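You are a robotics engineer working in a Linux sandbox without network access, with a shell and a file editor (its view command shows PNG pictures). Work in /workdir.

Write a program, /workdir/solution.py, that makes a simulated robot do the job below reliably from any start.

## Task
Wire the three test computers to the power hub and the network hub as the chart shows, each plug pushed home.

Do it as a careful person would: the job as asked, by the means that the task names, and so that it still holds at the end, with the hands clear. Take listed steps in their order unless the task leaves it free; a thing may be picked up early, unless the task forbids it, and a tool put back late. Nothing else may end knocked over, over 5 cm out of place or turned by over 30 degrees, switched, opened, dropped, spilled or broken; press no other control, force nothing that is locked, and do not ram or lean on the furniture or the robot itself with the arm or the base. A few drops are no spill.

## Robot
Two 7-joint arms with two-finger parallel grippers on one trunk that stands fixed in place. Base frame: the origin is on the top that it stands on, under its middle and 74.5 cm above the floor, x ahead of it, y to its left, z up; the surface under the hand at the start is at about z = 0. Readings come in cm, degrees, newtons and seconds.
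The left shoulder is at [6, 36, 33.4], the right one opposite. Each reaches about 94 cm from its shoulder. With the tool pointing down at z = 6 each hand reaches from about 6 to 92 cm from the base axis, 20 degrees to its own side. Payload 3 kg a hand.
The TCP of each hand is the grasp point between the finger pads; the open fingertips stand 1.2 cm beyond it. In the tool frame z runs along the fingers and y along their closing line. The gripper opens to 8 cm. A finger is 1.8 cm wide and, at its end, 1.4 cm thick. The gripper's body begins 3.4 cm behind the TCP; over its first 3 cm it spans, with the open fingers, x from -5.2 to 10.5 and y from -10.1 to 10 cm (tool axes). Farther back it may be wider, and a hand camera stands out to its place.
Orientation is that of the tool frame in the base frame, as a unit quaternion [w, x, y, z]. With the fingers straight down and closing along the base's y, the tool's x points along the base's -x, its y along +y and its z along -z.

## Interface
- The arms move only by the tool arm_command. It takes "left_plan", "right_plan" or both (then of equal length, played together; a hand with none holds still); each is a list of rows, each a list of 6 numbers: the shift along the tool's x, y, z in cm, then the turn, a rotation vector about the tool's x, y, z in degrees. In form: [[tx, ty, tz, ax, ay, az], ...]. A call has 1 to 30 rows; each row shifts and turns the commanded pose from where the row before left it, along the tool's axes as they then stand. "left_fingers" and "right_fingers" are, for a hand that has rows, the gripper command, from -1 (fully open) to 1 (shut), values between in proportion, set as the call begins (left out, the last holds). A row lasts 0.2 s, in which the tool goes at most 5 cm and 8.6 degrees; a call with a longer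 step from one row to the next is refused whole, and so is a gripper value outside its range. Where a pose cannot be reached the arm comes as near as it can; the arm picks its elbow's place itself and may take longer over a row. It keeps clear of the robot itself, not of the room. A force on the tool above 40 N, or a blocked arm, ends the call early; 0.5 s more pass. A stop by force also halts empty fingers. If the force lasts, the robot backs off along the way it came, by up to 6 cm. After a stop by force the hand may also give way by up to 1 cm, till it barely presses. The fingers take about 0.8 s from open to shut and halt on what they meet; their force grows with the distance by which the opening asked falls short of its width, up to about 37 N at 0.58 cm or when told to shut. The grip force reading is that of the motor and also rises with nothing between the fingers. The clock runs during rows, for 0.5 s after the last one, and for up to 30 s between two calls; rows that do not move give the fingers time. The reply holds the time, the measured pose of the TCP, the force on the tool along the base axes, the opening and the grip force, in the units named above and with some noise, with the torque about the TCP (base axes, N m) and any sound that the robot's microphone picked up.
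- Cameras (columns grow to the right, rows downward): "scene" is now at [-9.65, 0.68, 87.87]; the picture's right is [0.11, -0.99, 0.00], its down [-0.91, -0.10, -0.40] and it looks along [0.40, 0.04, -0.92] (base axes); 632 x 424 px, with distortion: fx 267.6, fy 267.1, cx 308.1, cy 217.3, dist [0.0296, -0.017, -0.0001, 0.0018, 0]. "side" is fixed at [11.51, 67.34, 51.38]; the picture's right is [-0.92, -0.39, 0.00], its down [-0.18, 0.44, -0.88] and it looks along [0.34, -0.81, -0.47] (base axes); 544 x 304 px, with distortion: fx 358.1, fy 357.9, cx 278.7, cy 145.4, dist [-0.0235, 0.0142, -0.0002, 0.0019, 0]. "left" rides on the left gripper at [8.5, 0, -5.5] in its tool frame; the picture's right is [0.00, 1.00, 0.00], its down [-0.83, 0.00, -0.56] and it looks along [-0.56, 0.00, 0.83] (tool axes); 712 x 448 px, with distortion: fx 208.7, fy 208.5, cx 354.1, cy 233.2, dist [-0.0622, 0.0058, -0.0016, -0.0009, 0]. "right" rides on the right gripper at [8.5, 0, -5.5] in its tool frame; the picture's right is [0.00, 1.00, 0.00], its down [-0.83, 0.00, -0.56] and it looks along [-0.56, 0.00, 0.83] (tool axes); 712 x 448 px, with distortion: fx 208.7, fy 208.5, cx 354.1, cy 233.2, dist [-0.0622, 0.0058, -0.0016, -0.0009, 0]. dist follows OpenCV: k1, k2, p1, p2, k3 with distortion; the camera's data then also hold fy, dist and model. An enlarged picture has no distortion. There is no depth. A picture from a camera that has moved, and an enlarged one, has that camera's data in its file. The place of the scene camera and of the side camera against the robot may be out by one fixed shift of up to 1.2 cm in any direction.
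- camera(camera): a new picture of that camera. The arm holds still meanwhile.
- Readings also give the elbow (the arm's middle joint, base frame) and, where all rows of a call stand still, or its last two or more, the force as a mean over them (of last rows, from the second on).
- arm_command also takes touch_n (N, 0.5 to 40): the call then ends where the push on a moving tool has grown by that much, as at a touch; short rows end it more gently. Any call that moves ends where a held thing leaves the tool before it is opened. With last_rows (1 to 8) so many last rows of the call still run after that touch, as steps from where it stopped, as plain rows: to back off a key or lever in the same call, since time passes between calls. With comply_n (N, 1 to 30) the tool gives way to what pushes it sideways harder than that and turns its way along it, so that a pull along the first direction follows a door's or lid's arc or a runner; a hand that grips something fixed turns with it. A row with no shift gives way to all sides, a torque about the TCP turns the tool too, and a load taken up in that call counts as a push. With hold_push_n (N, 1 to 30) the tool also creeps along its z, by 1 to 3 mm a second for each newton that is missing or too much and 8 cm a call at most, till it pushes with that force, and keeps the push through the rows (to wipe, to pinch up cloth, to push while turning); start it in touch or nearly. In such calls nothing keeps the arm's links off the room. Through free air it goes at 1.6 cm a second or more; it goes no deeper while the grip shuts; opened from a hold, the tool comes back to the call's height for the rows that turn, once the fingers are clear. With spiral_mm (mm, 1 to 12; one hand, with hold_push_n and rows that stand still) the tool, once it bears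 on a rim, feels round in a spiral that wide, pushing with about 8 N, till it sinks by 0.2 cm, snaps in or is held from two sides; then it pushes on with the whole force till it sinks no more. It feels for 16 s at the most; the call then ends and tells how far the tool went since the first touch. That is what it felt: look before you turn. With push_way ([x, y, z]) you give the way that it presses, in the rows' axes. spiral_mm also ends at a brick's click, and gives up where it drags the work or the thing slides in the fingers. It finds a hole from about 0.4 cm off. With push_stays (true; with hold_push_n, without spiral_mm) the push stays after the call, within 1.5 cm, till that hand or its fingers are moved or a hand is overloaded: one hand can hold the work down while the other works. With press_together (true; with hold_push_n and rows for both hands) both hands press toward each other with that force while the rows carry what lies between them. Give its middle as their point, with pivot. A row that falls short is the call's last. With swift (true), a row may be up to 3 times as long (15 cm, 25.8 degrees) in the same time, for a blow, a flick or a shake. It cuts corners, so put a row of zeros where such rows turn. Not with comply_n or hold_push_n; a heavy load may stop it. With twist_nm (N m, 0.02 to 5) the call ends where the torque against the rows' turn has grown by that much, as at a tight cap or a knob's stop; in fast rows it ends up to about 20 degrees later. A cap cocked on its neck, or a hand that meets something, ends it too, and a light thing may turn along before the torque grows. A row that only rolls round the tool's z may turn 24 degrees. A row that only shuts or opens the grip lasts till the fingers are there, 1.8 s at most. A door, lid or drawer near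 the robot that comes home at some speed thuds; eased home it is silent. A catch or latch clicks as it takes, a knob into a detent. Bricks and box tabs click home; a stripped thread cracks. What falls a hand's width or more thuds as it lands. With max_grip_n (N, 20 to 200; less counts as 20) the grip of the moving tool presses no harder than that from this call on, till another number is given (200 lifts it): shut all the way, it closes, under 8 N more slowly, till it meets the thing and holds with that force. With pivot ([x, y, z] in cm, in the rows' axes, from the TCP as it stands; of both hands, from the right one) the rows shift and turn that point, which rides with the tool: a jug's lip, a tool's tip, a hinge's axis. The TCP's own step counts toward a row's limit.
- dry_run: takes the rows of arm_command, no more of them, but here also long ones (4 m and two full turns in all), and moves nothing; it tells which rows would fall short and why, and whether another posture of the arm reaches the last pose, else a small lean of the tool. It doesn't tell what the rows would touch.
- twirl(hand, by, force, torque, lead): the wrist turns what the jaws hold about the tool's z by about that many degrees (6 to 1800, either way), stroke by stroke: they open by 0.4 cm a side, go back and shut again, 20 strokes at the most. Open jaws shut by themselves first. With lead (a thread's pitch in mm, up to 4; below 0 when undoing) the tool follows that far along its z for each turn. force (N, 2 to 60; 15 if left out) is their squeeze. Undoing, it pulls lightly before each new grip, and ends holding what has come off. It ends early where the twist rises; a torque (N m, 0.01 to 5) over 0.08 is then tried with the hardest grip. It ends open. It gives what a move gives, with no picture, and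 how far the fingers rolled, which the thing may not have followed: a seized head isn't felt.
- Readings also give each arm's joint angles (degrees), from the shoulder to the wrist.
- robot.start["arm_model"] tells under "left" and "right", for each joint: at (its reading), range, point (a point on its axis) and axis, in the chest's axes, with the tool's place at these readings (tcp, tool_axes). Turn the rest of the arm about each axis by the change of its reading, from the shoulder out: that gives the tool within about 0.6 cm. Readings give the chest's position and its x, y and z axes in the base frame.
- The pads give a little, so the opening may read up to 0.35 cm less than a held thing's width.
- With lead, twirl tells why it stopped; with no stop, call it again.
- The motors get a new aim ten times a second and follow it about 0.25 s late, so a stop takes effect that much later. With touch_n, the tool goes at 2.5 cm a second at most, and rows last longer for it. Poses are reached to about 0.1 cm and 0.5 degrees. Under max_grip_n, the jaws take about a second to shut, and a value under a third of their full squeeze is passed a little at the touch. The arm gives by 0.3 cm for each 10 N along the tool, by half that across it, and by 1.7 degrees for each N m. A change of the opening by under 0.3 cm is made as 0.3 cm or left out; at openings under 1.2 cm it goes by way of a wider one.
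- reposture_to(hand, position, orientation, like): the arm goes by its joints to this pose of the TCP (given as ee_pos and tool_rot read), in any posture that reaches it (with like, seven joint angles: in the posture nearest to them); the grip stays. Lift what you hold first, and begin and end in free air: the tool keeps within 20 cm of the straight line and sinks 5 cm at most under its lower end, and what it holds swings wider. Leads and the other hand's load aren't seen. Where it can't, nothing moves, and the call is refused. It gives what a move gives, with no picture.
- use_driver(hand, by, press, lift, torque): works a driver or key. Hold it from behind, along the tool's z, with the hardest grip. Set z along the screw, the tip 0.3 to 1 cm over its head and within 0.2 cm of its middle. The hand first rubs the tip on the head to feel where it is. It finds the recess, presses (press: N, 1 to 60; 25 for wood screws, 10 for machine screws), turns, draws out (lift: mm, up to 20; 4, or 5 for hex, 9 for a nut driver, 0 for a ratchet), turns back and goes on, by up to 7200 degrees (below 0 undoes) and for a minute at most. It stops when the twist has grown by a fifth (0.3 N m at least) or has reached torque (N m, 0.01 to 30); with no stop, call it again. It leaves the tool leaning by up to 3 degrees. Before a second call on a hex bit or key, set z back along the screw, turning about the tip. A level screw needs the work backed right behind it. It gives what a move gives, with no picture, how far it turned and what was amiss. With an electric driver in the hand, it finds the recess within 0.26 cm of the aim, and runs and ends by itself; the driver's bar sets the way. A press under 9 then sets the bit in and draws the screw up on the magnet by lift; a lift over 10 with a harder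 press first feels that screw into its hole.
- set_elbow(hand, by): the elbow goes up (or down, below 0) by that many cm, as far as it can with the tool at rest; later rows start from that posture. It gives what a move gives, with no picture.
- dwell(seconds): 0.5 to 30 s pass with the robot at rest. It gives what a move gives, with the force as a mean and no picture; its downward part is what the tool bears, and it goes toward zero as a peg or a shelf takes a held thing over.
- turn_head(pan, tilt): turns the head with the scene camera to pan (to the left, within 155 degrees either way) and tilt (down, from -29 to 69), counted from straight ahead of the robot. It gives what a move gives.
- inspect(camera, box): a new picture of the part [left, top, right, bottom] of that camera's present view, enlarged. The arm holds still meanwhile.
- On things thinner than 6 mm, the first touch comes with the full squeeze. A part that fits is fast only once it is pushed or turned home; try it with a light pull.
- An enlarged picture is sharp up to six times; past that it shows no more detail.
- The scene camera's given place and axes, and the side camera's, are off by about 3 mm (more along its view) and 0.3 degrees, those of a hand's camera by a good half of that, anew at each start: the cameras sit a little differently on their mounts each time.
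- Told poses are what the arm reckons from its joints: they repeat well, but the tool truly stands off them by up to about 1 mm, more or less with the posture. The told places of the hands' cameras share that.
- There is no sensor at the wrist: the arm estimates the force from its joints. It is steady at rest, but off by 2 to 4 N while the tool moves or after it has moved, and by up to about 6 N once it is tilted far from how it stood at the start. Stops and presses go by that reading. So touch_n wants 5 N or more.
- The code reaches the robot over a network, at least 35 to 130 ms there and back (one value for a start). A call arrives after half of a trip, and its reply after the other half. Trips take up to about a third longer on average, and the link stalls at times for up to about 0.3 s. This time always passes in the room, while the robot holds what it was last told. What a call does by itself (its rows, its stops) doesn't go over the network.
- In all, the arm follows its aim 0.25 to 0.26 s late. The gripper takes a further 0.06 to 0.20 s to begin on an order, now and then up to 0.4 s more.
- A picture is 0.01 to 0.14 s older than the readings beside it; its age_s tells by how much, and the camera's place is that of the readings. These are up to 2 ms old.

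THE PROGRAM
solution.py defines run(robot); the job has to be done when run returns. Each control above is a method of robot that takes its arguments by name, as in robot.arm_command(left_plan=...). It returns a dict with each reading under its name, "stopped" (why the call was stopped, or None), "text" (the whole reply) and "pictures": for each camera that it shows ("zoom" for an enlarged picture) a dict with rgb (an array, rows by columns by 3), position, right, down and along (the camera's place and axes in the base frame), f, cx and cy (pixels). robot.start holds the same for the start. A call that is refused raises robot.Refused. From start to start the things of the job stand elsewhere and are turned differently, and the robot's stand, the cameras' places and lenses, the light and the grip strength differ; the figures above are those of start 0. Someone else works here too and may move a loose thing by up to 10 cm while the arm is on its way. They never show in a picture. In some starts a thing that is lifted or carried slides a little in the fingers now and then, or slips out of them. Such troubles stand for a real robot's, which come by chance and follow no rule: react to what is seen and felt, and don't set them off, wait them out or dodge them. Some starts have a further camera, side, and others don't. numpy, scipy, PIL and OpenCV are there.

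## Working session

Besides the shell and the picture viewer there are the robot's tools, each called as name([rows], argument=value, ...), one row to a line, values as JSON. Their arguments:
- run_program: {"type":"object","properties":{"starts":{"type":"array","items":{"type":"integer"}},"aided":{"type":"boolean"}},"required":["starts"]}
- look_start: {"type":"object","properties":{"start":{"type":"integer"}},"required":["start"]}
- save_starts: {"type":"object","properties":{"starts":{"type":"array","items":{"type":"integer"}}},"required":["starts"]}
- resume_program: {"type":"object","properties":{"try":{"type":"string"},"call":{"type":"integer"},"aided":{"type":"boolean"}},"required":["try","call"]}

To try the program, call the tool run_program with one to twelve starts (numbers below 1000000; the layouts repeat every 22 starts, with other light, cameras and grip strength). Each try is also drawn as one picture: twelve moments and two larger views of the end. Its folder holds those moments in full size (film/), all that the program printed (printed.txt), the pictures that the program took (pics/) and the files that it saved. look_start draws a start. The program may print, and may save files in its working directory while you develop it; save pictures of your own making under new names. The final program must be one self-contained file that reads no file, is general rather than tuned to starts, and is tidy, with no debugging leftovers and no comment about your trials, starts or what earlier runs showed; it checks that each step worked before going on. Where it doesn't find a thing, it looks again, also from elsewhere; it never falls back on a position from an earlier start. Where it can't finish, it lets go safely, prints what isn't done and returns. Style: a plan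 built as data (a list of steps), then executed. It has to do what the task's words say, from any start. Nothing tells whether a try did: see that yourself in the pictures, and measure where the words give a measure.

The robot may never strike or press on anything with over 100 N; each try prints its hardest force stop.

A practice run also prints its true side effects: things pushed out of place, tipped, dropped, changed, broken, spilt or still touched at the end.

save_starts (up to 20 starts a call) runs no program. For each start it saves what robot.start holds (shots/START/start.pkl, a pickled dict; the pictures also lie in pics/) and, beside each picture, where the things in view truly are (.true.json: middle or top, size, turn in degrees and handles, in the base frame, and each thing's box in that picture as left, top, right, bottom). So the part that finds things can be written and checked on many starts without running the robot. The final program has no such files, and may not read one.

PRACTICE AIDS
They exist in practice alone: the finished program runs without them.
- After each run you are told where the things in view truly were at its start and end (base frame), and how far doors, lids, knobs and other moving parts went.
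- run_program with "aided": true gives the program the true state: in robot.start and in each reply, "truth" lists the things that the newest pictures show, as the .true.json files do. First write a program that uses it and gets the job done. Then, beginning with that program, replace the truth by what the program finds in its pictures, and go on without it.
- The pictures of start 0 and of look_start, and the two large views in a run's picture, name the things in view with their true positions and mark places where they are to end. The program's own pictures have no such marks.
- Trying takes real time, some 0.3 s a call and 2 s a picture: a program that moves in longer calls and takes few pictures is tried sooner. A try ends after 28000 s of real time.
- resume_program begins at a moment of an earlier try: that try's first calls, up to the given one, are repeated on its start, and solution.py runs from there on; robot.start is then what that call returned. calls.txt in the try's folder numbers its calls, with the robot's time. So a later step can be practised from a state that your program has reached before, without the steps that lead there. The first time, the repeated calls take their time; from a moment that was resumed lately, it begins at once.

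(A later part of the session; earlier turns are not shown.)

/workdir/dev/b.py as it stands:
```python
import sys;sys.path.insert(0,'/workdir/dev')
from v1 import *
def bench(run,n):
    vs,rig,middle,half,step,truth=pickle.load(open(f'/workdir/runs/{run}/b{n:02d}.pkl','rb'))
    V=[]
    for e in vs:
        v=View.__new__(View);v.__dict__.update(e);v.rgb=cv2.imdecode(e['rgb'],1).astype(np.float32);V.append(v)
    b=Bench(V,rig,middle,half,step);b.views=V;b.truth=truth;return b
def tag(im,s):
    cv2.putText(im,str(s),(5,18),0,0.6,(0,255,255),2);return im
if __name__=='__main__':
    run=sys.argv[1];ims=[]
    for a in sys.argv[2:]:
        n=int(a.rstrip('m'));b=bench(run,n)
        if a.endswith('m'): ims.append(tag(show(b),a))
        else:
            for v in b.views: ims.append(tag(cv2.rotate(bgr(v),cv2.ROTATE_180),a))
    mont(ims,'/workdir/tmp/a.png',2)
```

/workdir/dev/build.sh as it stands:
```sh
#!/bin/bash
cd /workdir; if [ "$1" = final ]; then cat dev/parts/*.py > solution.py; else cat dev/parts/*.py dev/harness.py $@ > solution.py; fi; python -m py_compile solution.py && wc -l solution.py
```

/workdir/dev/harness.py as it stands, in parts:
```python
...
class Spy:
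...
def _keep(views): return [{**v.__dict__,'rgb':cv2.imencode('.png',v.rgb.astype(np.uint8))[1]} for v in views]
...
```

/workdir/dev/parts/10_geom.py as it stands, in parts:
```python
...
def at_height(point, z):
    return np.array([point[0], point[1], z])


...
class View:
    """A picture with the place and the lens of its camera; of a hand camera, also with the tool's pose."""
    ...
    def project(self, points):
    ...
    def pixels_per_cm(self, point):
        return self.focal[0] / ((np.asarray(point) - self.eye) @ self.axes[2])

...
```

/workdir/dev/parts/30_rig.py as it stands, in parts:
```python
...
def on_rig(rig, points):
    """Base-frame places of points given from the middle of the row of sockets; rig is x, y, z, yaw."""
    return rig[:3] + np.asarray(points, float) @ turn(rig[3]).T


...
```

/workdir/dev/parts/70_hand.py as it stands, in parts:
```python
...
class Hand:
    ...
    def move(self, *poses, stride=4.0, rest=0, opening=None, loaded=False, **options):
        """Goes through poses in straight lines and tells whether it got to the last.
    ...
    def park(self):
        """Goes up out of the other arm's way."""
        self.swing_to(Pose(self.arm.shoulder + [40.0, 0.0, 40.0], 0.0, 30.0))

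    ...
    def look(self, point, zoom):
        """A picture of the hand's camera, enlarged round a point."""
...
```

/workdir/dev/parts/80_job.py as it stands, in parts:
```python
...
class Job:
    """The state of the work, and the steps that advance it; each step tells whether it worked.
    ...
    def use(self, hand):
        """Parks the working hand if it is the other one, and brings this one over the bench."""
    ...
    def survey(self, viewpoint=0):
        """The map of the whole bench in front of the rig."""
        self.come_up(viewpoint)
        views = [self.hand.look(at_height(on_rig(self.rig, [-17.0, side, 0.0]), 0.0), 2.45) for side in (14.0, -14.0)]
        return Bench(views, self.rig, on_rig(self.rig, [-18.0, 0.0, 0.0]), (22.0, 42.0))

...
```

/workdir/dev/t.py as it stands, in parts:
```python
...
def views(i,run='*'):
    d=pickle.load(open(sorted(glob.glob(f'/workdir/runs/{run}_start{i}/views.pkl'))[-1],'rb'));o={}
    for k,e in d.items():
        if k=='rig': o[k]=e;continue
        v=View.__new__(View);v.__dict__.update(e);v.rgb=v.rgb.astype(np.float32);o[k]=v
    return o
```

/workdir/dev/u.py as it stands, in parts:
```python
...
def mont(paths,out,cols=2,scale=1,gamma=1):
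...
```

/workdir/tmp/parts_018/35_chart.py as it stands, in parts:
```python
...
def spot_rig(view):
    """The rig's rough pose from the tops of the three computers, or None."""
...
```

View /workdir/tmp/a.png

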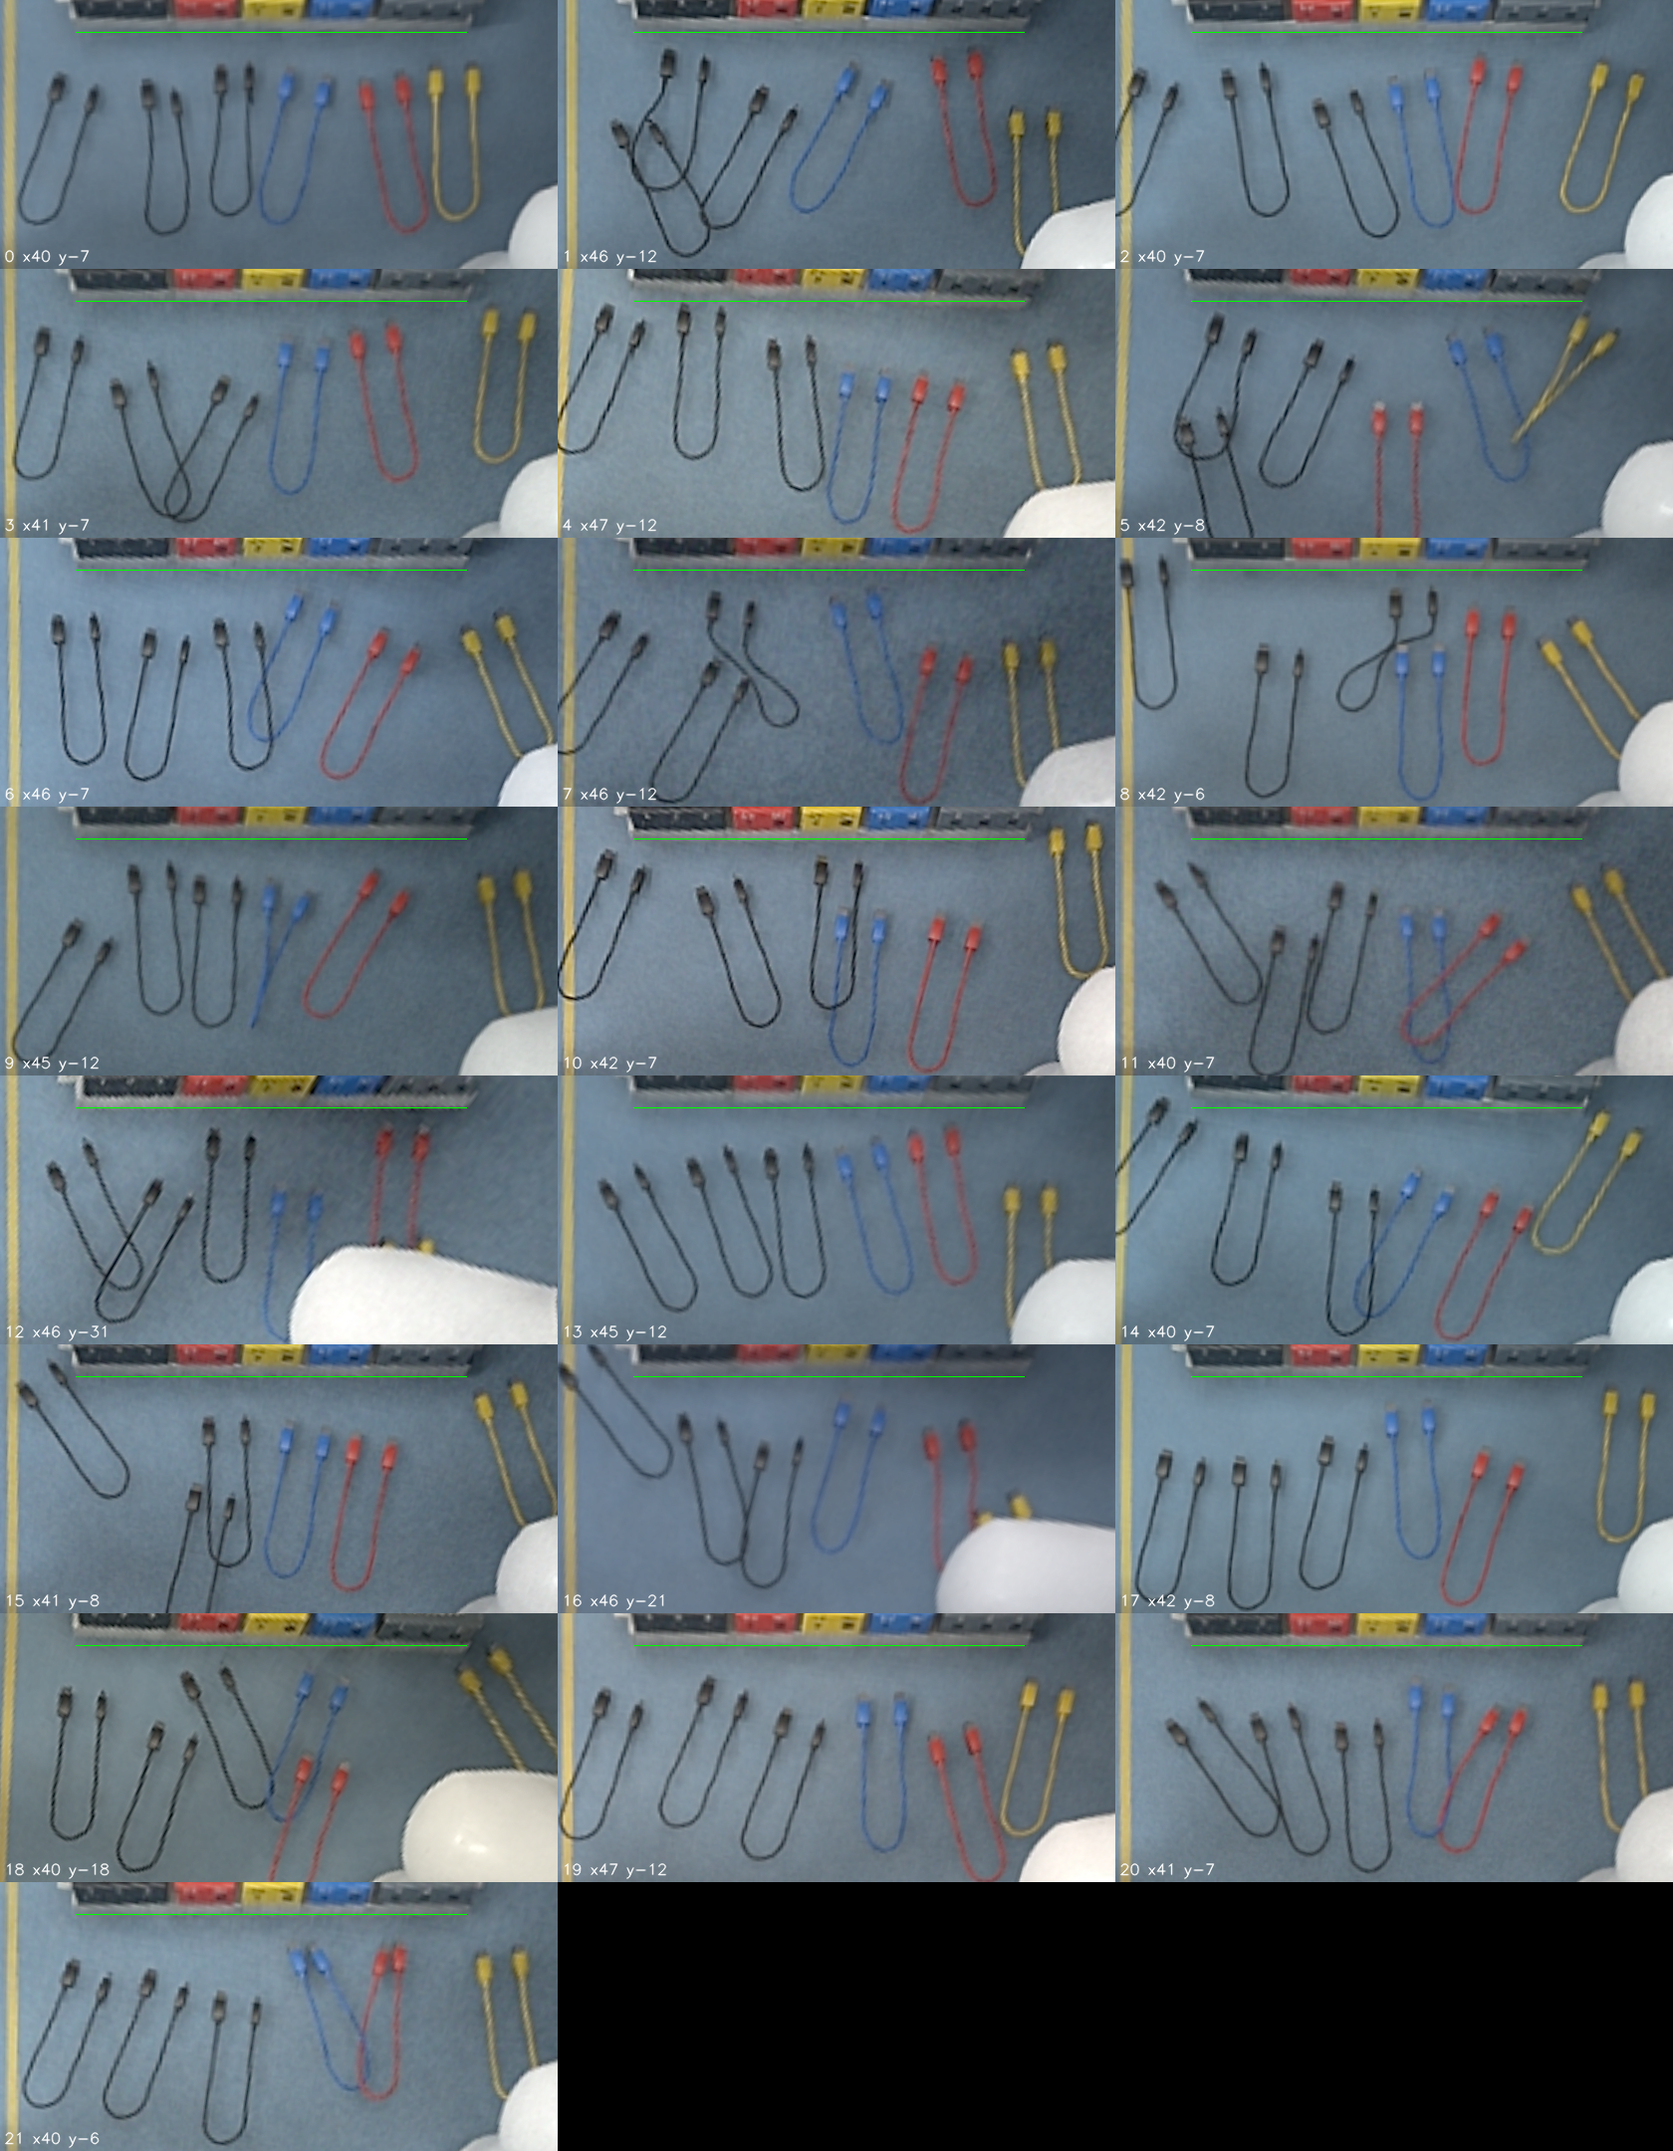

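```bash
cd /workdir; ls runs; cat > tmp/t5.py <<'EOF'
import sys;sys.path.insert(0,'/workdir/dev')
from b import *
ims=[]
for run,n,xy,half in (('021_start23',1,(27,6),11),('021_start23',6,(26,8),8),('021_start23',8,(24,6),8),('021_start23',23,(28,3),10),('019_start50',1,(27,-6),7),('019_start50',2,(27,-6),7)):
    b=bench(run,n);v=b.views[0];p=np.array([*xy,0.3]);c=v.project(p);r=half*v.pixels_per_cm(p);k=260/r
    M=np.array([[-k,0,260+c[0]*k],[0,-k,260+c[1]*k]])
    im=cv2.warpAffine(bgr(v,0.6),M,(520,520),flags=cv2.INTER_CUBIC);ims.append(tag(im,f'{run[:3]} {n}'))
mont(ims,'/workdir/tmp/a.png',3)
EOF
python tmp/t5.py
```

```text
003_start0
004_start0
005_start0
006_start0
007_start0
007_start12
007_start5
008_start13
008_start2
009_start0
010_start0
011_start1
011_start12
011_start3
011_start5
011_start9
012_start0
012_start2
013_start0
013_start2
013_start4
013_start6
014_start0
015_start6
016_start2
016_start6
017_start2
018_start28
019_start50
020_start22
021_start23
```

View /workdir/tmp/a.png

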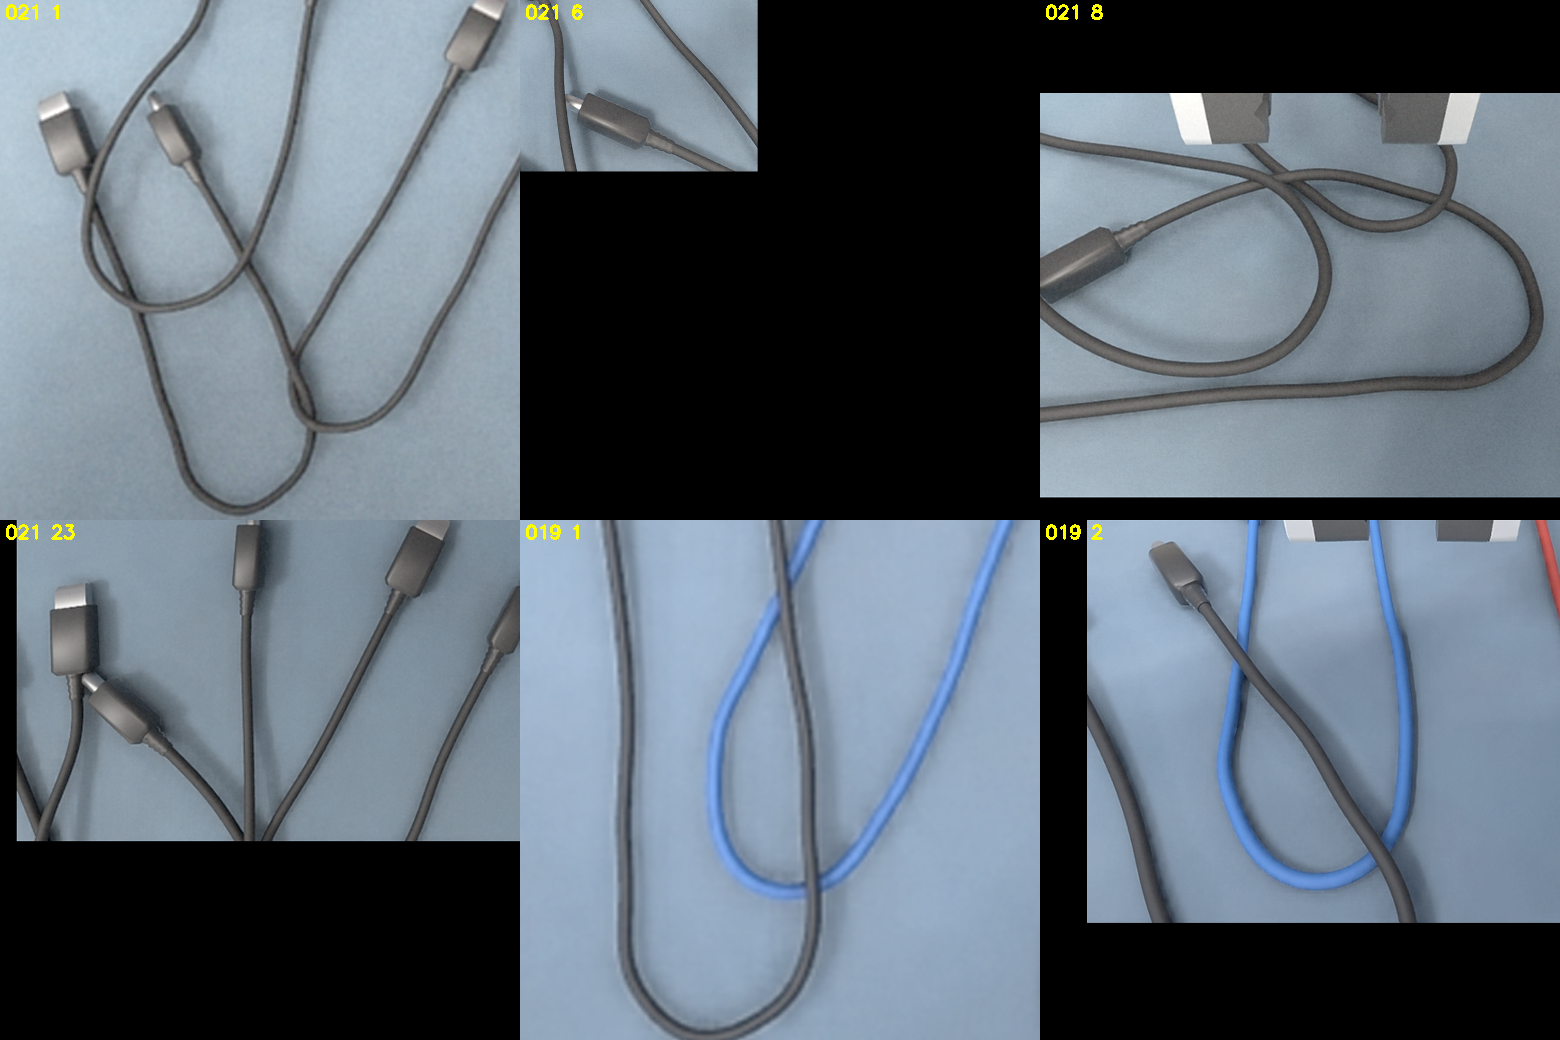

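```bash
cd /workdir; cat > dev/exp8.py <<'EOF'
def run(robot):
    job=Job(Spy(robot))
    rig=spot_rig(View(robot.start["pictures"]["scene"]))
    for h in job.hands: h.rig=rig
    job.hands[0].park()
    job.use(job.hands[1]);job.hand.move(job.hand.aim,rest=1)
    job.survey()
    V=[job.hand.look(at_height(on_rig(rig,[-17.0,y,0]),0),5.0) for y in (15,-10)]
    pickle.dump(_keep(V),open('zoom.pkl','wb'))
EOF
dev/build.sh dev/exp8.py
```

```text
1965 solution.py
```

run_program(starts=[66,67,68,69,70,71,72,73,74,75,76], aided=true)

```text
start 66: the program ran to its end; ended at 7 s after 7 calls; force stops 0; side effects: none; picture: runs/022_start66/film.png
truly, at the start (base frame, cm): power lead middle [22.8, 20.5, 0.3]; flat power plug middle [32.9, 19.6, 0.5], turned -108.0 degrees; round power plug middle [31.5, 15.2, 0.6], turned -108.0 degrees; power lead middle [21.8, 5.9, 0.3]; flat power plug middle [32.1, 8.2, 0.5], turned -85.0 degrees; round power plug middle [31.1, 4.7, 0.6], turned -81.0 degrees; power lead middle [24.3, -2.3, 0.3]; flat power plug middle [33.9, -0.8, 0.5], turned -91.0 degrees; round power plug middle [34.3, -4.3, 0.6], turned -91.0 degrees; red patch lead middle [22.7, -23.2, 0.3]; red patch plug middle [32.1, -19.0, 0.6], turned -79.0 degrees; red patch plug middle [33.0, -23.5, 0.6], turned -79.0 degrees; yellow patch lead middle [24.0, -30.2, 0.3]; yellow patch plug middle [34.0, -27.5, 0.6], turned -88.0 degrees; yellow patch plug middle [34.2, -32.1, 0.6], turned -88.0 degrees; blue patch lead middle [23.2, -9.1, 0.3]
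truly, at the end (base frame, cm): power lead middle [22.8, 20.5, 0.3]; flat power plug middle [32.9, 19.6, 0.5], turned -108.0 degrees; round power plug middle [31.5, 15.2, 0.6], turned -108.0 degrees; power lead middle [21.8, 5.9, 0.3]; flat power plug middle [32.1, 8.2, 0.5], turned -85.0 degrees; round power plug middle [31.1, 4.7, 0.6], turned -81.0 degrees; power lead middle [24.3, -2.3, 0.3]; flat power plug middle [33.9, -0.8, 0.5], turned -91.0 degrees; round power plug middle [34.3, -4.3, 0.6], turned -91.0 degrees; red patch lead middle [22.7, -23.2, 0.3]; red patch plug middle [32.1, -19.0, 0.6], turned -79.0 degrees; red patch plug middle [33.0, -23.5, 0.6], turned -79.0 degrees; yellow patch lead middle [24.0, -30.2, 0.3]; yellow patch plug middle [34.0, -27.5, 0.6], turned -88.0 degrees; yellow patch plug middle [34.2, -32.1, 0.6], turned -88.0 degrees; blue patch lead middle [23.2, -9.1, 0.3]

start 67: the program ran to its end; ended at 7 s after 7 calls; force stops 0; side effects: none; picture: runs/022_start67/film.png
truly, at the start (base frame, cm): power lead middle [23.4, 7.6, 0.4]; flat power plug middle [32.0, 14.2, 0.5], turned -65.0 degrees; round power plug middle [32.3, 9.6, 0.6], turned -58.0 degrees; power lead middle [31.2, 8.5, 0.8]; flat power plug middle [40.9, 8.4, 0.5], turned -99.0 degrees; round power plug middle [40.1, 3.8, 0.6], turned -99.0 degrees; power lead middle [26.5, -0.2, 0.5]; flat power plug middle [36.3, -2.9, 0.5], turned -116.0 degrees; round power plug middle [34.0, -6.8, 0.6], turned -120.0 degrees; red patch lead middle [30.7, -29.6, 0.3]; red patch plug middle [40.2, -25.7, 0.6], turned -80.0 degrees; red patch plug middle [41.0, -30.2, 0.6], turned -81.0 degrees; yellow patch lead middle [23.5, -38.0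, 0.3]; yellow patch plug middle [33.4, -35.3, 0.6], turned -88.0 degrees; yellow patch plug middle [33.6, -39.9, 0.6], turned -88.0 degrees; blue patch lead middle [29.1, -11.3, 0.3]
truly, at the end (base frame, cm): power lead middle [23.4, 7.6, 0.4]; flat power plug middle [32.0, 14.2, 0.5], turned -65.0 degrees; round power plug middle [32.3, 9.6, 0.6], turned -58.0 degrees; power lead middle [31.2, 8.5, 0.8]; flat power plug middle [40.9, 8.4, 0.5], turned -99.0 degrees; round power plug middle [40.1, 3.8, 0.6], turned -99.0 degrees; power lead middle [26.5, -0.2, 0.5]; flat power plug middle [36.3, -2.9, 0.5], turned -116.0 degrees; round power plug middle [34.0, -6.8, 0.6], turned -120.0 degrees; red patch lead middle [30.7, -29.6, 0.3]; red patch plug middle [40.2, -25.7, 0.6], turned -80.0 degrees; red patch plug middle [41.0, -30.2, 0.6], turned -81.0 degrees; yellow patch lead middle [23.5, -38.0, 0.3]; yellow patch plug middle [33.4, -35.3, 0.6], turned -88.0 degrees; yellow patch plug middle [33.6, -39.9, 0.6], turned -88.0 degrees; blue patch lead middle [29.1, -11.3, 0.3]

start 68: the program ran to its end; ended at 7 s after 7 calls; force stops 0; side effects: none; picture: runs/022_start68/film.png
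truly, at the start (base frame, cm): power lead middle [23.8, 25.7, 0.3]; flat power plug middle [33.7, 24.2, 0.5], turned -112.0 degrees; round power plug middle [32.1, 19.9, 0.6], turned -112.0 degrees; power lead middle [24.3, 8.5, 0.3]; flat power plug middle [33.5, 12.6, 0.5], turned -79.0 degrees; round power plug middle [34.4, 8.1, 0.6], turned -79.0 degrees; power lead middle [21.6, -4.6, 0.3]; flat power plug middle [30.0, 1.0, 0.5], turned -69.0 degrees; round power plug middle [31.6, -3.3, 0.6], turned -70.0 degrees; red patch lead middle [25.2, -18.8, 0.3]; red patch plug middle [35.6, -18.3, 0.6], turned -101.0 degrees; red patch plug middle [34.7, -22.9, 0.6], turned -101.0 degrees; yellow patch lead middle [24.8, -32.7, 0.3]; yellow patch plug middle [35.0, -33.5, 0.6], turned -107.0 degrees; yellow patch plug middle [33.7, -37.9, 0.6], turned -107.0 degrees; blue patch lead middle [23.1, -12.4, 0.3]
truly, at the end (base frame, cm): power lead middle [23.8, 25.7, 0.3]; flat power plug middle [33.7, 24.2, 0.5], turned -112.0 degrees; round power plug middle [32.1, 19.9, 0.6], turned -112.0 degrees; power lead middle [24.3, 8.5, 0.3]; flat power plug middle [33.5, 12.6, 0.5], turned -79.0 degrees; round power plug middle [34.4, 8.1, 0.6], turned -79.0 degrees; power lead middle [21.6, -4.6, 0.3]; flat power plug middle [30.0, 1.0, 0.5], turned -69.0 degrees; round power plug middle [31.6, -3.3, 0.6], turned -70.0 degrees; red patch lead middle [25.2, -18.8, 0.3]; red patch plug middle [35.6, -18.3, 0.6], turned -101.0 degrees; red patch plug middle [34.7, -22.9, 0.6], turned -101.0 degrees; yellow patch lead middle [24.8, -32.7, 0.3]; yellow patch plug middle [35.0, -33.5, 0.6], turned -107.0 degrees; yellow patch plug middle [33.7, -37.9, 0.6], turned -107.0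 degrees; blue patch lead middle [23.1, -12.4, 0.3]

start 69: the program ran to its end; ended at 8 s after 7 calls; force stops 0; side effects: none; picture: runs/022_start69/film.png
truly, at the start (base frame, cm): power lead middle [25.0, 21.5, 0.3]; flat power plug middle [35.1, 21.4, 0.5], turned -103.0 degrees; round power plug middle [34.1, 16.9, 0.6], turned -103.0 degrees; power lead middle [20.3, 6.9, 0.3]; flat power plug middle [28.6, 11.9, 0.5], turned -77.0 degrees; round power plug middle [30.8, 7.5, 0.6], turned -78.0 degrees; power lead middle [19.3, 1.7, 0.4]; flat power plug middle [29.1, -0.7, 0.5], turned -115.0 degrees; round power plug middle [27.1, -4.6, 0.6], turned -118.0 degrees; red patch lead middle [25.3, -21.9, 0.3]; red patch plug middle [34.8, -17.7, 0.6], turned -79.0 degrees; red patch plug middle [35.7, -22.3, 0.6], turned -79.0 degrees; yellow patch lead middle [27.4, -35.6, 0.3]; yellow patch plug middle [37.6, -34.2, 0.6], turned -95.0 degrees; yellow patch plug middle [37.1, -38.8, 0.6], turned -95.0 degrees; blue patch lead middle [23.5, -10.0, 0.3]
truly, at the end (base frame, cm): power lead middle [25.0, 21.5, 0.3]; flat power plug middle [35.1, 21.4, 0.5], turned -103.0 degrees; round power plug middle [34.1, 16.9, 0.6], turned -103.0 degrees; power lead middle [20.3, 6.9, 0.3]; flat power plug middle [28.6, 11.9, 0.5], turned -77.0 degrees; round power plug middle [30.8, 7.5, 0.6], turned -78.0 degrees; power lead middle [19.3, 1.7, 0.4]; flat power plug middle [29.1, -0.7, 0.5], turned -115.0 degrees; round power plug middle [27.1, -4.6, 0.6], turned -118.0 degrees; red patch lead middle [25.3, -21.9, 0.3]; red patch plug middle [34.8, -17.7, 0.6], turned -79.0 degrees; red patch plug middle [35.7, -22.3, 0.6], turned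 -79.0 degrees; yellow patch lead middle [27.4, -35.6, 0.3]; yellow patch plug middle [37.6, -34.2, 0.6], turned -95.0 degrees; yellow patch plug middle [37.1, -38.8, 0.6], turned -95.0 degrees; blue patch lead middle [23.5, -10.0, 0.3]

start 70: the program ran to its end; ended at 7 s after 7 calls; force stops 0; side effects: none; picture: runs/022_start70/film.png
truly, at the start (base frame, cm): power lead middle [31.4, 17.2, 0.3]; flat power plug middle [41.4, 15.7, 0.5], turned -111.0 degrees; round power plug middle [39.8, 11.4, 0.6], turned -111.0 degrees; power lead middle [31.9, 3.6, 0.3]; flat power plug middle [41.8, 5.8, 0.5], turned -91.0 degrees; round power plug middle [41.7, 1.2, 0.6], turned -91.0 degrees; power lead middle [28.6, -9.4, 0.3]; flat power plug middle [38.0, -5.7, 0.5], turned -82.0 degrees; round power plug middle [38.7, -10.2, 0.6], turned -82.0 degrees; red patch lead middle [24.5, -24.6, 0.3]; red patch plug middle [34.9, -24.0, 0.6], turned -99.0 degrees; red patch plug middle [34.1, -28.5, 0.6], turned -99.0 degrees; yellow patch lead middle [29.3, -40.8, 0.3]; yellow patch plug middle [38.5, -36.2, 0.6], turned -76.0 degrees; yellow patch plug middle [39.6, -40.7, 0.6], turned -76.0 degrees; blue patch lead middle [25.0, -16.2, 0.3]
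truly, at the end (base frame, cm): power lead middle [31.4, 17.2, 0.3]; flat power plug middle [41.4, 15.7, 0.5], turned -111.0 degrees; round power plug middle [39.8, 11.4, 0.6], turned -111.0 degrees; power lead middle [31.9, 3.6, 0.3]; flat power plug middle [41.8, 5.8, 0.5], turned -91.0 degrees; round power plug middle [41.7, 1.2, 0.6], turned -91.0 degrees; power lead middle [28.6, -9.4, 0.3]; flat power plug middle [38.0, -5.7, 0.5], turned -82.0 degrees; round power plug middle [38.7, -10.2, 0.6], turned -82.0 degrees; red patch lead middle [24.5, -24.6, 0.3]; red patch plug middle [34.9, -24.0, 0.6], turned -99.0 degrees; red patch plug middle [34.1, -28.5, 0.6], turned -99.0 degrees; yellow patch lead middle [29.3, -40.8, 0.3]; yellow patch plug middle [38.5, -36.2, 0.6], turned -76.0 degrees; yellow patch plug middle [39.6, -40.7, 0.6], turned -76.0 degrees; blue patch lead middle [25.0, -16.2, 0.3]

start 71: the program ran to its end; ended at 9 s after 7 calls; force stops 0; side effects: none; picture: runs/022_start71/film.png
truly, at the start (base frame, cm): power lead middle [13.8, 12.0, 0.3]; flat power plug middle [22.6, 16.9, 0.5], turned -74.0 degrees; round power plug middle [23.9, 12.5, 0.6], turned -74.0 degrees; power lead middle [25.5, 14.4, 0.5]; flat power plug middle [35.5, 14.1, 0.5], turned -107.0 degrees; round power plug middle [34.2, 9.7, 0.6], turned -107.0 degrees; power lead middle [23.0, 3.5, 0.3]; flat power plug middle [32.9, 1.7, 0.5], turned -113.0 degrees; round power plug middle [31.1, -2.6, 0.6], turned -113.0 degrees; red patch lead middle [15.3, -9.7, 0.3]; red patch plug middle [25.2, -6.9, 0.6], turned -88.0 degrees; red patch plug middle [25.4, -11.5, 0.6], turned -88.0 degrees; yellow patch lead middle [28.4, -27.4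, 1.7]; yellow patch plug middle [37.3, -31.1, 0.7], turned -134.0 degrees; yellow patch plug middle [35.8, -34.4, 0.8], turned -44.0 degrees; blue patch lead middle [25.2, -22.0, 0.4]
truly, at the end (base frame, cm): power lead middle [13.8, 12.0, 0.3]; flat power plug middle [22.6, 16.9, 0.5], turned -74.0 degrees; round power plug middle [23.9, 12.5, 0.6], turned -74.0 degrees; power lead middle [25.5, 14.4, 0.5]; flat power plug middle [35.5, 14.1, 0.5], turned -107.0 degrees; round power plug middle [34.2, 9.7, 0.6], turned -107.0 degrees; power lead middle [23.0, 3.5, 0.3]; flat power plug middle [32.9, 1.7, 0.5], turned -113.0 degrees; round power plug middle [31.1, -2.6, 0.6], turned -113.0 degrees; red patch lead middle [15.3, -9.7, 0.3]; red patch plug middle [25.2, -6.9, 0.6], turned -88.0 degrees; red patch plug middle [25.4, -11.5, 0.6], turned -88.0 degrees; yellow patch lead middle [28.4, -27.4, 1.7]; yellow patch plug middle [37.3, -31.1, 0.7], turned -134.0 degrees; yellow patch plug middle [35.8, -34.4, 0.8], turned -44.0 degrees; blue patch lead middle [25.2, -22.0, 0.4]

start 72: the program ran to its end; ended at 8 s after 7 calls; force stops 0; side effects: none; picture: runs/022_start72/film.png
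truly, at the start (base frame, cm): power lead middle [27.8, 16.9, 0.3]; flat power plug middle [37.5, 19.8, 0.5], turned -86.0 degrees; round power plug middle [37.8, 15.2, 0.6], turned -86.0 degrees; power lead middle [25.6, 8.1, 0.3]; flat power plug middle [35.7, 8.5, 0.5], turned -101.0 degrees; round power plug middle [34.9, 4.0, 0.6], turned -101.0 degrees; power lead middle [27.0, -4.1, 0.4]; flat power plug middle [37.0, -0.7, 0.5], turned -80.0 degrees; round power plug middle [36.6, -5.5, 0.6], turned -83.0 degrees; red patch lead middle [25.8, -17.8, 0.3]; red patch plug middle [35.8, -20.4, 0.6], turned -118.0 degrees; red patch plug middle [33.7, -24.5, 0.6], turned -118.0 degrees; yellow patch lead middle [27.6, -38.2, 0.3]; yellow patch plug middle [35.9, -32.2, 0.6], turned -67.0 degrees; yellow patch plug middle [37.7, -36.4, 0.6], turned -67.0 degrees; blue patch lead middle [30.4, -8.1, 0.3]
truly, at the end (base frame, cm): power lead middle [27.8, 16.9, 0.3]; flat power plug middle [37.5, 19.8, 0.5], turned -86.0 degrees; round power plug middle [37.8, 15.2, 0.6], turned -86.0 degrees; power lead middle [25.6, 8.1, 0.3]; flat power plug middle [35.7, 8.5, 0.5], turned -101.0 degrees; round power plug middle [34.9, 4.0, 0.6], turned -101.0 degrees; power lead middle [27.0, -4.1, 0.4]; flat power plug middle [37.0, -0.7, 0.5], turned -80.0 degrees; round power plug middle [36.6, -5.5, 0.6], turned -83.0 degrees; red patch lead middle [25.8, -17.8, 0.3]; red patch plug middle [35.8, -20.4, 0.6], turned -118.0 degrees; red patch plug middle [33.7, -24.5, 0.6], turned -118.0 degrees; yellow patch lead middle [27.6, -38.2, 0.3]; yellow patch plug middle [35.9, -32.2, 0.6], turned -67.0 degrees; yellow patch plug middle [37.7, -36.4, 0.6], turned -67.0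 degrees; blue patch lead middle [30.4, -8.1, 0.3]

start 73: the program ran to its end; ended at 8 s after 7 calls; force stops 0; side effects: none; picture: runs/022_start73/film.png
truly, at the start (base frame, cm): power lead middle [28.3, 18.7, 0.3]; flat power plug middle [37.9, 15.5, 0.5], turned -121.0 degrees; round power plug middle [35.6, 11.6, 0.6], turned -121.0 degrees; power lead middle [22.4, 5.6, 0.3]; flat power plug middle [32.1, 2.9, 0.5], turned -119.0 degrees; round power plug middle [30.0, -1.0, 0.6], turned -117.0 degrees; power lead middle [31.6, -3.2, 0.3]; flat power plug middle [40.3, 2.4, 0.5], turned -100.0 degrees; round power plug middle [39.5, -2.1, 0.6], turned -100.0 degrees; red patch lead middle [23.5, -24.5, 0.3]; red patch plug middle [33.8, -24.4, 0.6], turned -102.0 degrees; red patch plug middle [32.8, -28.9, 0.6], turned -103.0 degrees; yellow patch lead middle [24.7, -38.0, 0.3]; yellow patch plug middle [34.4, -34.6, 0.6], turned -84.0 degrees; yellow patch plug middle [34.9, -39.2, 0.6], turned -84.0 degrees; blue patch lead middle [30.4, -18.0, 0.3]
truly, at the end (base frame, cm): power lead middle [28.3, 18.7, 0.3]; flat power plug middle [37.9, 15.5, 0.5], turned -121.0 degrees; round power plug middle [35.6, 11.6, 0.6], turned -121.0 degrees; power lead middle [22.4, 5.6, 0.3]; flat power plug middle [32.1, 2.9, 0.5], turned -119.0 degrees; round power plug middle [30.0, -1.0, 0.6], turned -117.0 degrees; power lead middle [31.6, -3.2, 0.3]; flat power plug middle [40.3, 2.4, 0.5], turned -100.0 degrees; round power plug middle [39.5, -2.1, 0.6], turned -100.0 degrees; red patch lead middle [23.5, -24.5, 0.3]; red patch plug middle [33.8, -24.4, 0.6], turned -102.0 degrees; red patch plug middle [32.8, -28.9, 0.6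], turned -103.0 degrees; yellow patch lead middle [24.7, -38.0, 0.3]; yellow patch plug middle [34.4, -34.6, 0.6], turned -84.0 degrees; yellow patch plug middle [34.9, -39.2, 0.6], turned -84.0 degrees; blue patch lead middle [30.4, -18.0, 0.3]

start 74: the program ran to its end; ended at 7 s after 7 calls; force stops 0; side effects: none; picture: runs/022_start74/film.png
truly, at the start (base frame, cm): power lead middle [30.0, 22.3, 0.3]; flat power plug middle [39.6, 25.5, 0.5], turned -85.0 degrees; round power plug middle [40.0, 20.9, 0.6], turned -85.0 degrees; power lead middle [19.0, 7.6, 0.3]; flat power plug middle [29.0, 8.6, 0.5], turned -97.0 degrees; round power plug middle [28.4, 4.0, 0.6], turned -97.0 degrees; power lead middle [28.7, -6.0, 0.3]; flat power plug middle [36.0, -8.1, 0.5], turned -87.0 degrees; round power plug middle [36.2, -12.7, 0.6], turned -88.0 degrees; red patch lead middle [23.7, -19.2, 0.3]; red patch plug middle [33.9, -17.6, 0.6], turned -94.0 degrees; red patch plug middle [33.6, -22.2, 0.6], turned -94.0 degrees; yellow patch lead middle [23.1, -34.9, 0.3]; yellow patch plug middle [30.1, -27.4, 0.6], turned -56.0 degrees; yellow patch plug middle [32.7, -31.2, 0.6], turned -56.0 degrees; blue patch lead middle [18.8, -11.2, 0.3]
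truly, at the end (base frame, cm): power lead middle [30.0, 22.3, 0.3]; flat power plug middle [39.6, 25.5, 0.5], turned -85.0 degrees; round power plug middle [40.0, 20.9, 0.6], turned -85.0 degrees; power lead middle [19.0, 7.6, 0.3]; flat power plug middle [29.0, 8.6, 0.5], turned -97.0 degrees; round power plug middle [28.4, 4.0, 0.6], turned -97.0 degrees; power lead middle [28.7, -6.0, 0.3]; flat power plug middle [36.0, -8.1, 0.5], turned -87.0 degrees; round power plug middle [36.2, -12.7, 0.6], turned -88.0 degrees; red patch lead middle [23.7, -19.2, 0.3]; red patch plug middle [33.9, -17.6, 0.6], turned -94.0 degrees; red patch plug middle [33.6, -22.2, 0.6], turned -94.0 degrees; yellow patch lead middle [23.1, -34.9, 0.3]; yellow patch plug middle [30.1, -27.4, 0.6], turned -56.0 degrees; yellow patch plug middle [32.7, -31.2, 0.6], turned -56.0 degrees; blue patch lead middle [18.8, -11.2, 0.3]

start 75: the program ran to its end; ended at 7 s after 7 calls; force stops 0; side effects: none; picture: runs/022_start75/film.png
truly, at the start (base frame, cm): power lead middle [23.4, 15.8, 0.3]; flat power plug middle [33.1, 13.0, 0.5], turned -119.0 degrees; round power plug middle [30.9, 9.0, 0.6], turned -119.0 degrees; power lead middle [30.2, 2.0, 0.3]; flat power plug middle [39.8, 5.1, 0.5], turned -85.0 degrees; round power plug middle [40.2, 0.5, 0.6], turned -85.0 degrees; power lead middle [28.6, -4.9, 0.3]; flat power plug middle [38.5, -3.0, 0.5], turned -92.0 degrees; round power plug middle [38.3, -7.6, 0.6], turned -92.0 degrees; red patch lead middle [29.6, -20.8, 0.3]; red patch plug middle [39.4, -24.1, 0.6], turned -121.0 degrees; red patch plug middle [37.1, -27.9, 0.6], turned -122.0 degrees; yellow patch lead middle [29.3, -42.7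, 0.3]; yellow patch plug middle [38.9, -38.7, 0.6], turned -80.0 degrees; yellow patch plug middle [39.6, -43.3, 0.6], turned -81.0 degrees; blue patch lead middle [27.6, -11.2, 1.8]
truly, at the end (base frame, cm): power lead middle [23.4, 15.8, 0.3]; flat power plug middle [33.1, 13.0, 0.5], turned -119.0 degrees; round power plug middle [30.9, 9.0, 0.6], turned -119.0 degrees; power lead middle [30.2, 2.0, 0.3]; flat power plug middle [39.8, 5.1, 0.5], turned -85.0 degrees; round power plug middle [40.2, 0.5, 0.6], turned -85.0 degrees; power lead middle [28.6, -4.9, 0.3]; flat power plug middle [38.5, -3.0, 0.5], turned -92.0 degrees; round power plug middle [38.3, -7.6, 0.6], turned -92.0 degrees; red patch lead middle [29.6, -20.8, 0.3]; red patch plug middle [39.4, -24.1, 0.6], turned -121.0 degrees; red patch plug middle [37.1, -27.9, 0.6], turned -122.0 degrees; yellow patch lead middle [29.3, -42.7, 0.3]; yellow patch plug middle [38.9, -38.7, 0.6], turned -80.0 degrees; yellow patch plug middle [39.6, -43.3, 0.6], turned -81.0 degrees; blue patch lead middle [27.6, -11.2, 1.8]

start 76: the program ran to its end; ended at 8 s after 7 calls; force stops 0; side effects: none; picture: runs/022_start76/film.png
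truly, at the start (base frame, cm): power lead middle [27.3, 22.8, 0.3]; flat power plug middle [37.2, 21.0, 0.5], turned -113.0 degrees; round power plug middle [35.4, 16.8, 0.6], turned -113.0 degrees; power lead middle [24.1, 3.0, 0.3]; flat power plug middle [32.7, 8.3, 0.5], turned -71.0 degrees; round power plug middle [34.2, 4.0, 0.6], turned -71.0 degrees; power lead middle [26.4, -7.6, 0.4]; flat power plug middle [36.4, -6.0, 0.5], turned -94.0 degrees; round power plug middle [36.1, -10.5, 0.6], turned -94.0 degrees; red patch lead middle [19.0, -20.3, 0.3]; red patch plug middle [29.4, -20.3, 0.6], turned -103.0 degrees; red patch plug middle [28.3, -24.8, 0.6], turned -103.0 degrees; yellow patch lead middle [30.5, -38.5, 0.3]; yellow patch plug middle [40.2, -35.1, 0.6], turned -84.0 degrees; yellow patch plug middle [40.7, -39.7, 0.6], turned -84.0 degrees; blue patch lead middle [19.6, -10.0, 0.3]
truly, at the end (base frame, cm): power lead middle [27.3, 22.8, 0.3]; flat power plug middle [37.2, 21.0, 0.5], turned -113.0 degrees; round power plug middle [35.4, 16.8, 0.6], turned -113.0 degrees; power lead middle [24.1, 3.0, 0.3]; flat power plug middle [32.7, 8.3, 0.5], turned -71.0 degrees; round power plug middle [34.2, 4.0, 0.6], turned -71.0 degrees; power lead middle [26.4, -7.6, 0.4]; flat power plug middle [36.4, -6.0, 0.5], turned -94.0 degrees; round power plug middle [36.1, -10.5, 0.6], turned -94.0 degrees; red patch lead middle [19.0, -20.3, 0.3]; red patch plug middle [29.4, -20.3, 0.6], turned -103.0 degrees; red patch plug middle [28.3, -24.8, 0.6], turned -103.0 degrees; yellow patch lead middle [30.5, -38.5, 0.3]; yellow patch plug middle [40.2, -35.1, 0.6], turned -84.0 degrees; yellow patch plug middle [40.7, -39.7, 0.6], turned -84.0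 degrees; blue patch lead middle [19.6, -10.0, 0.3]
```

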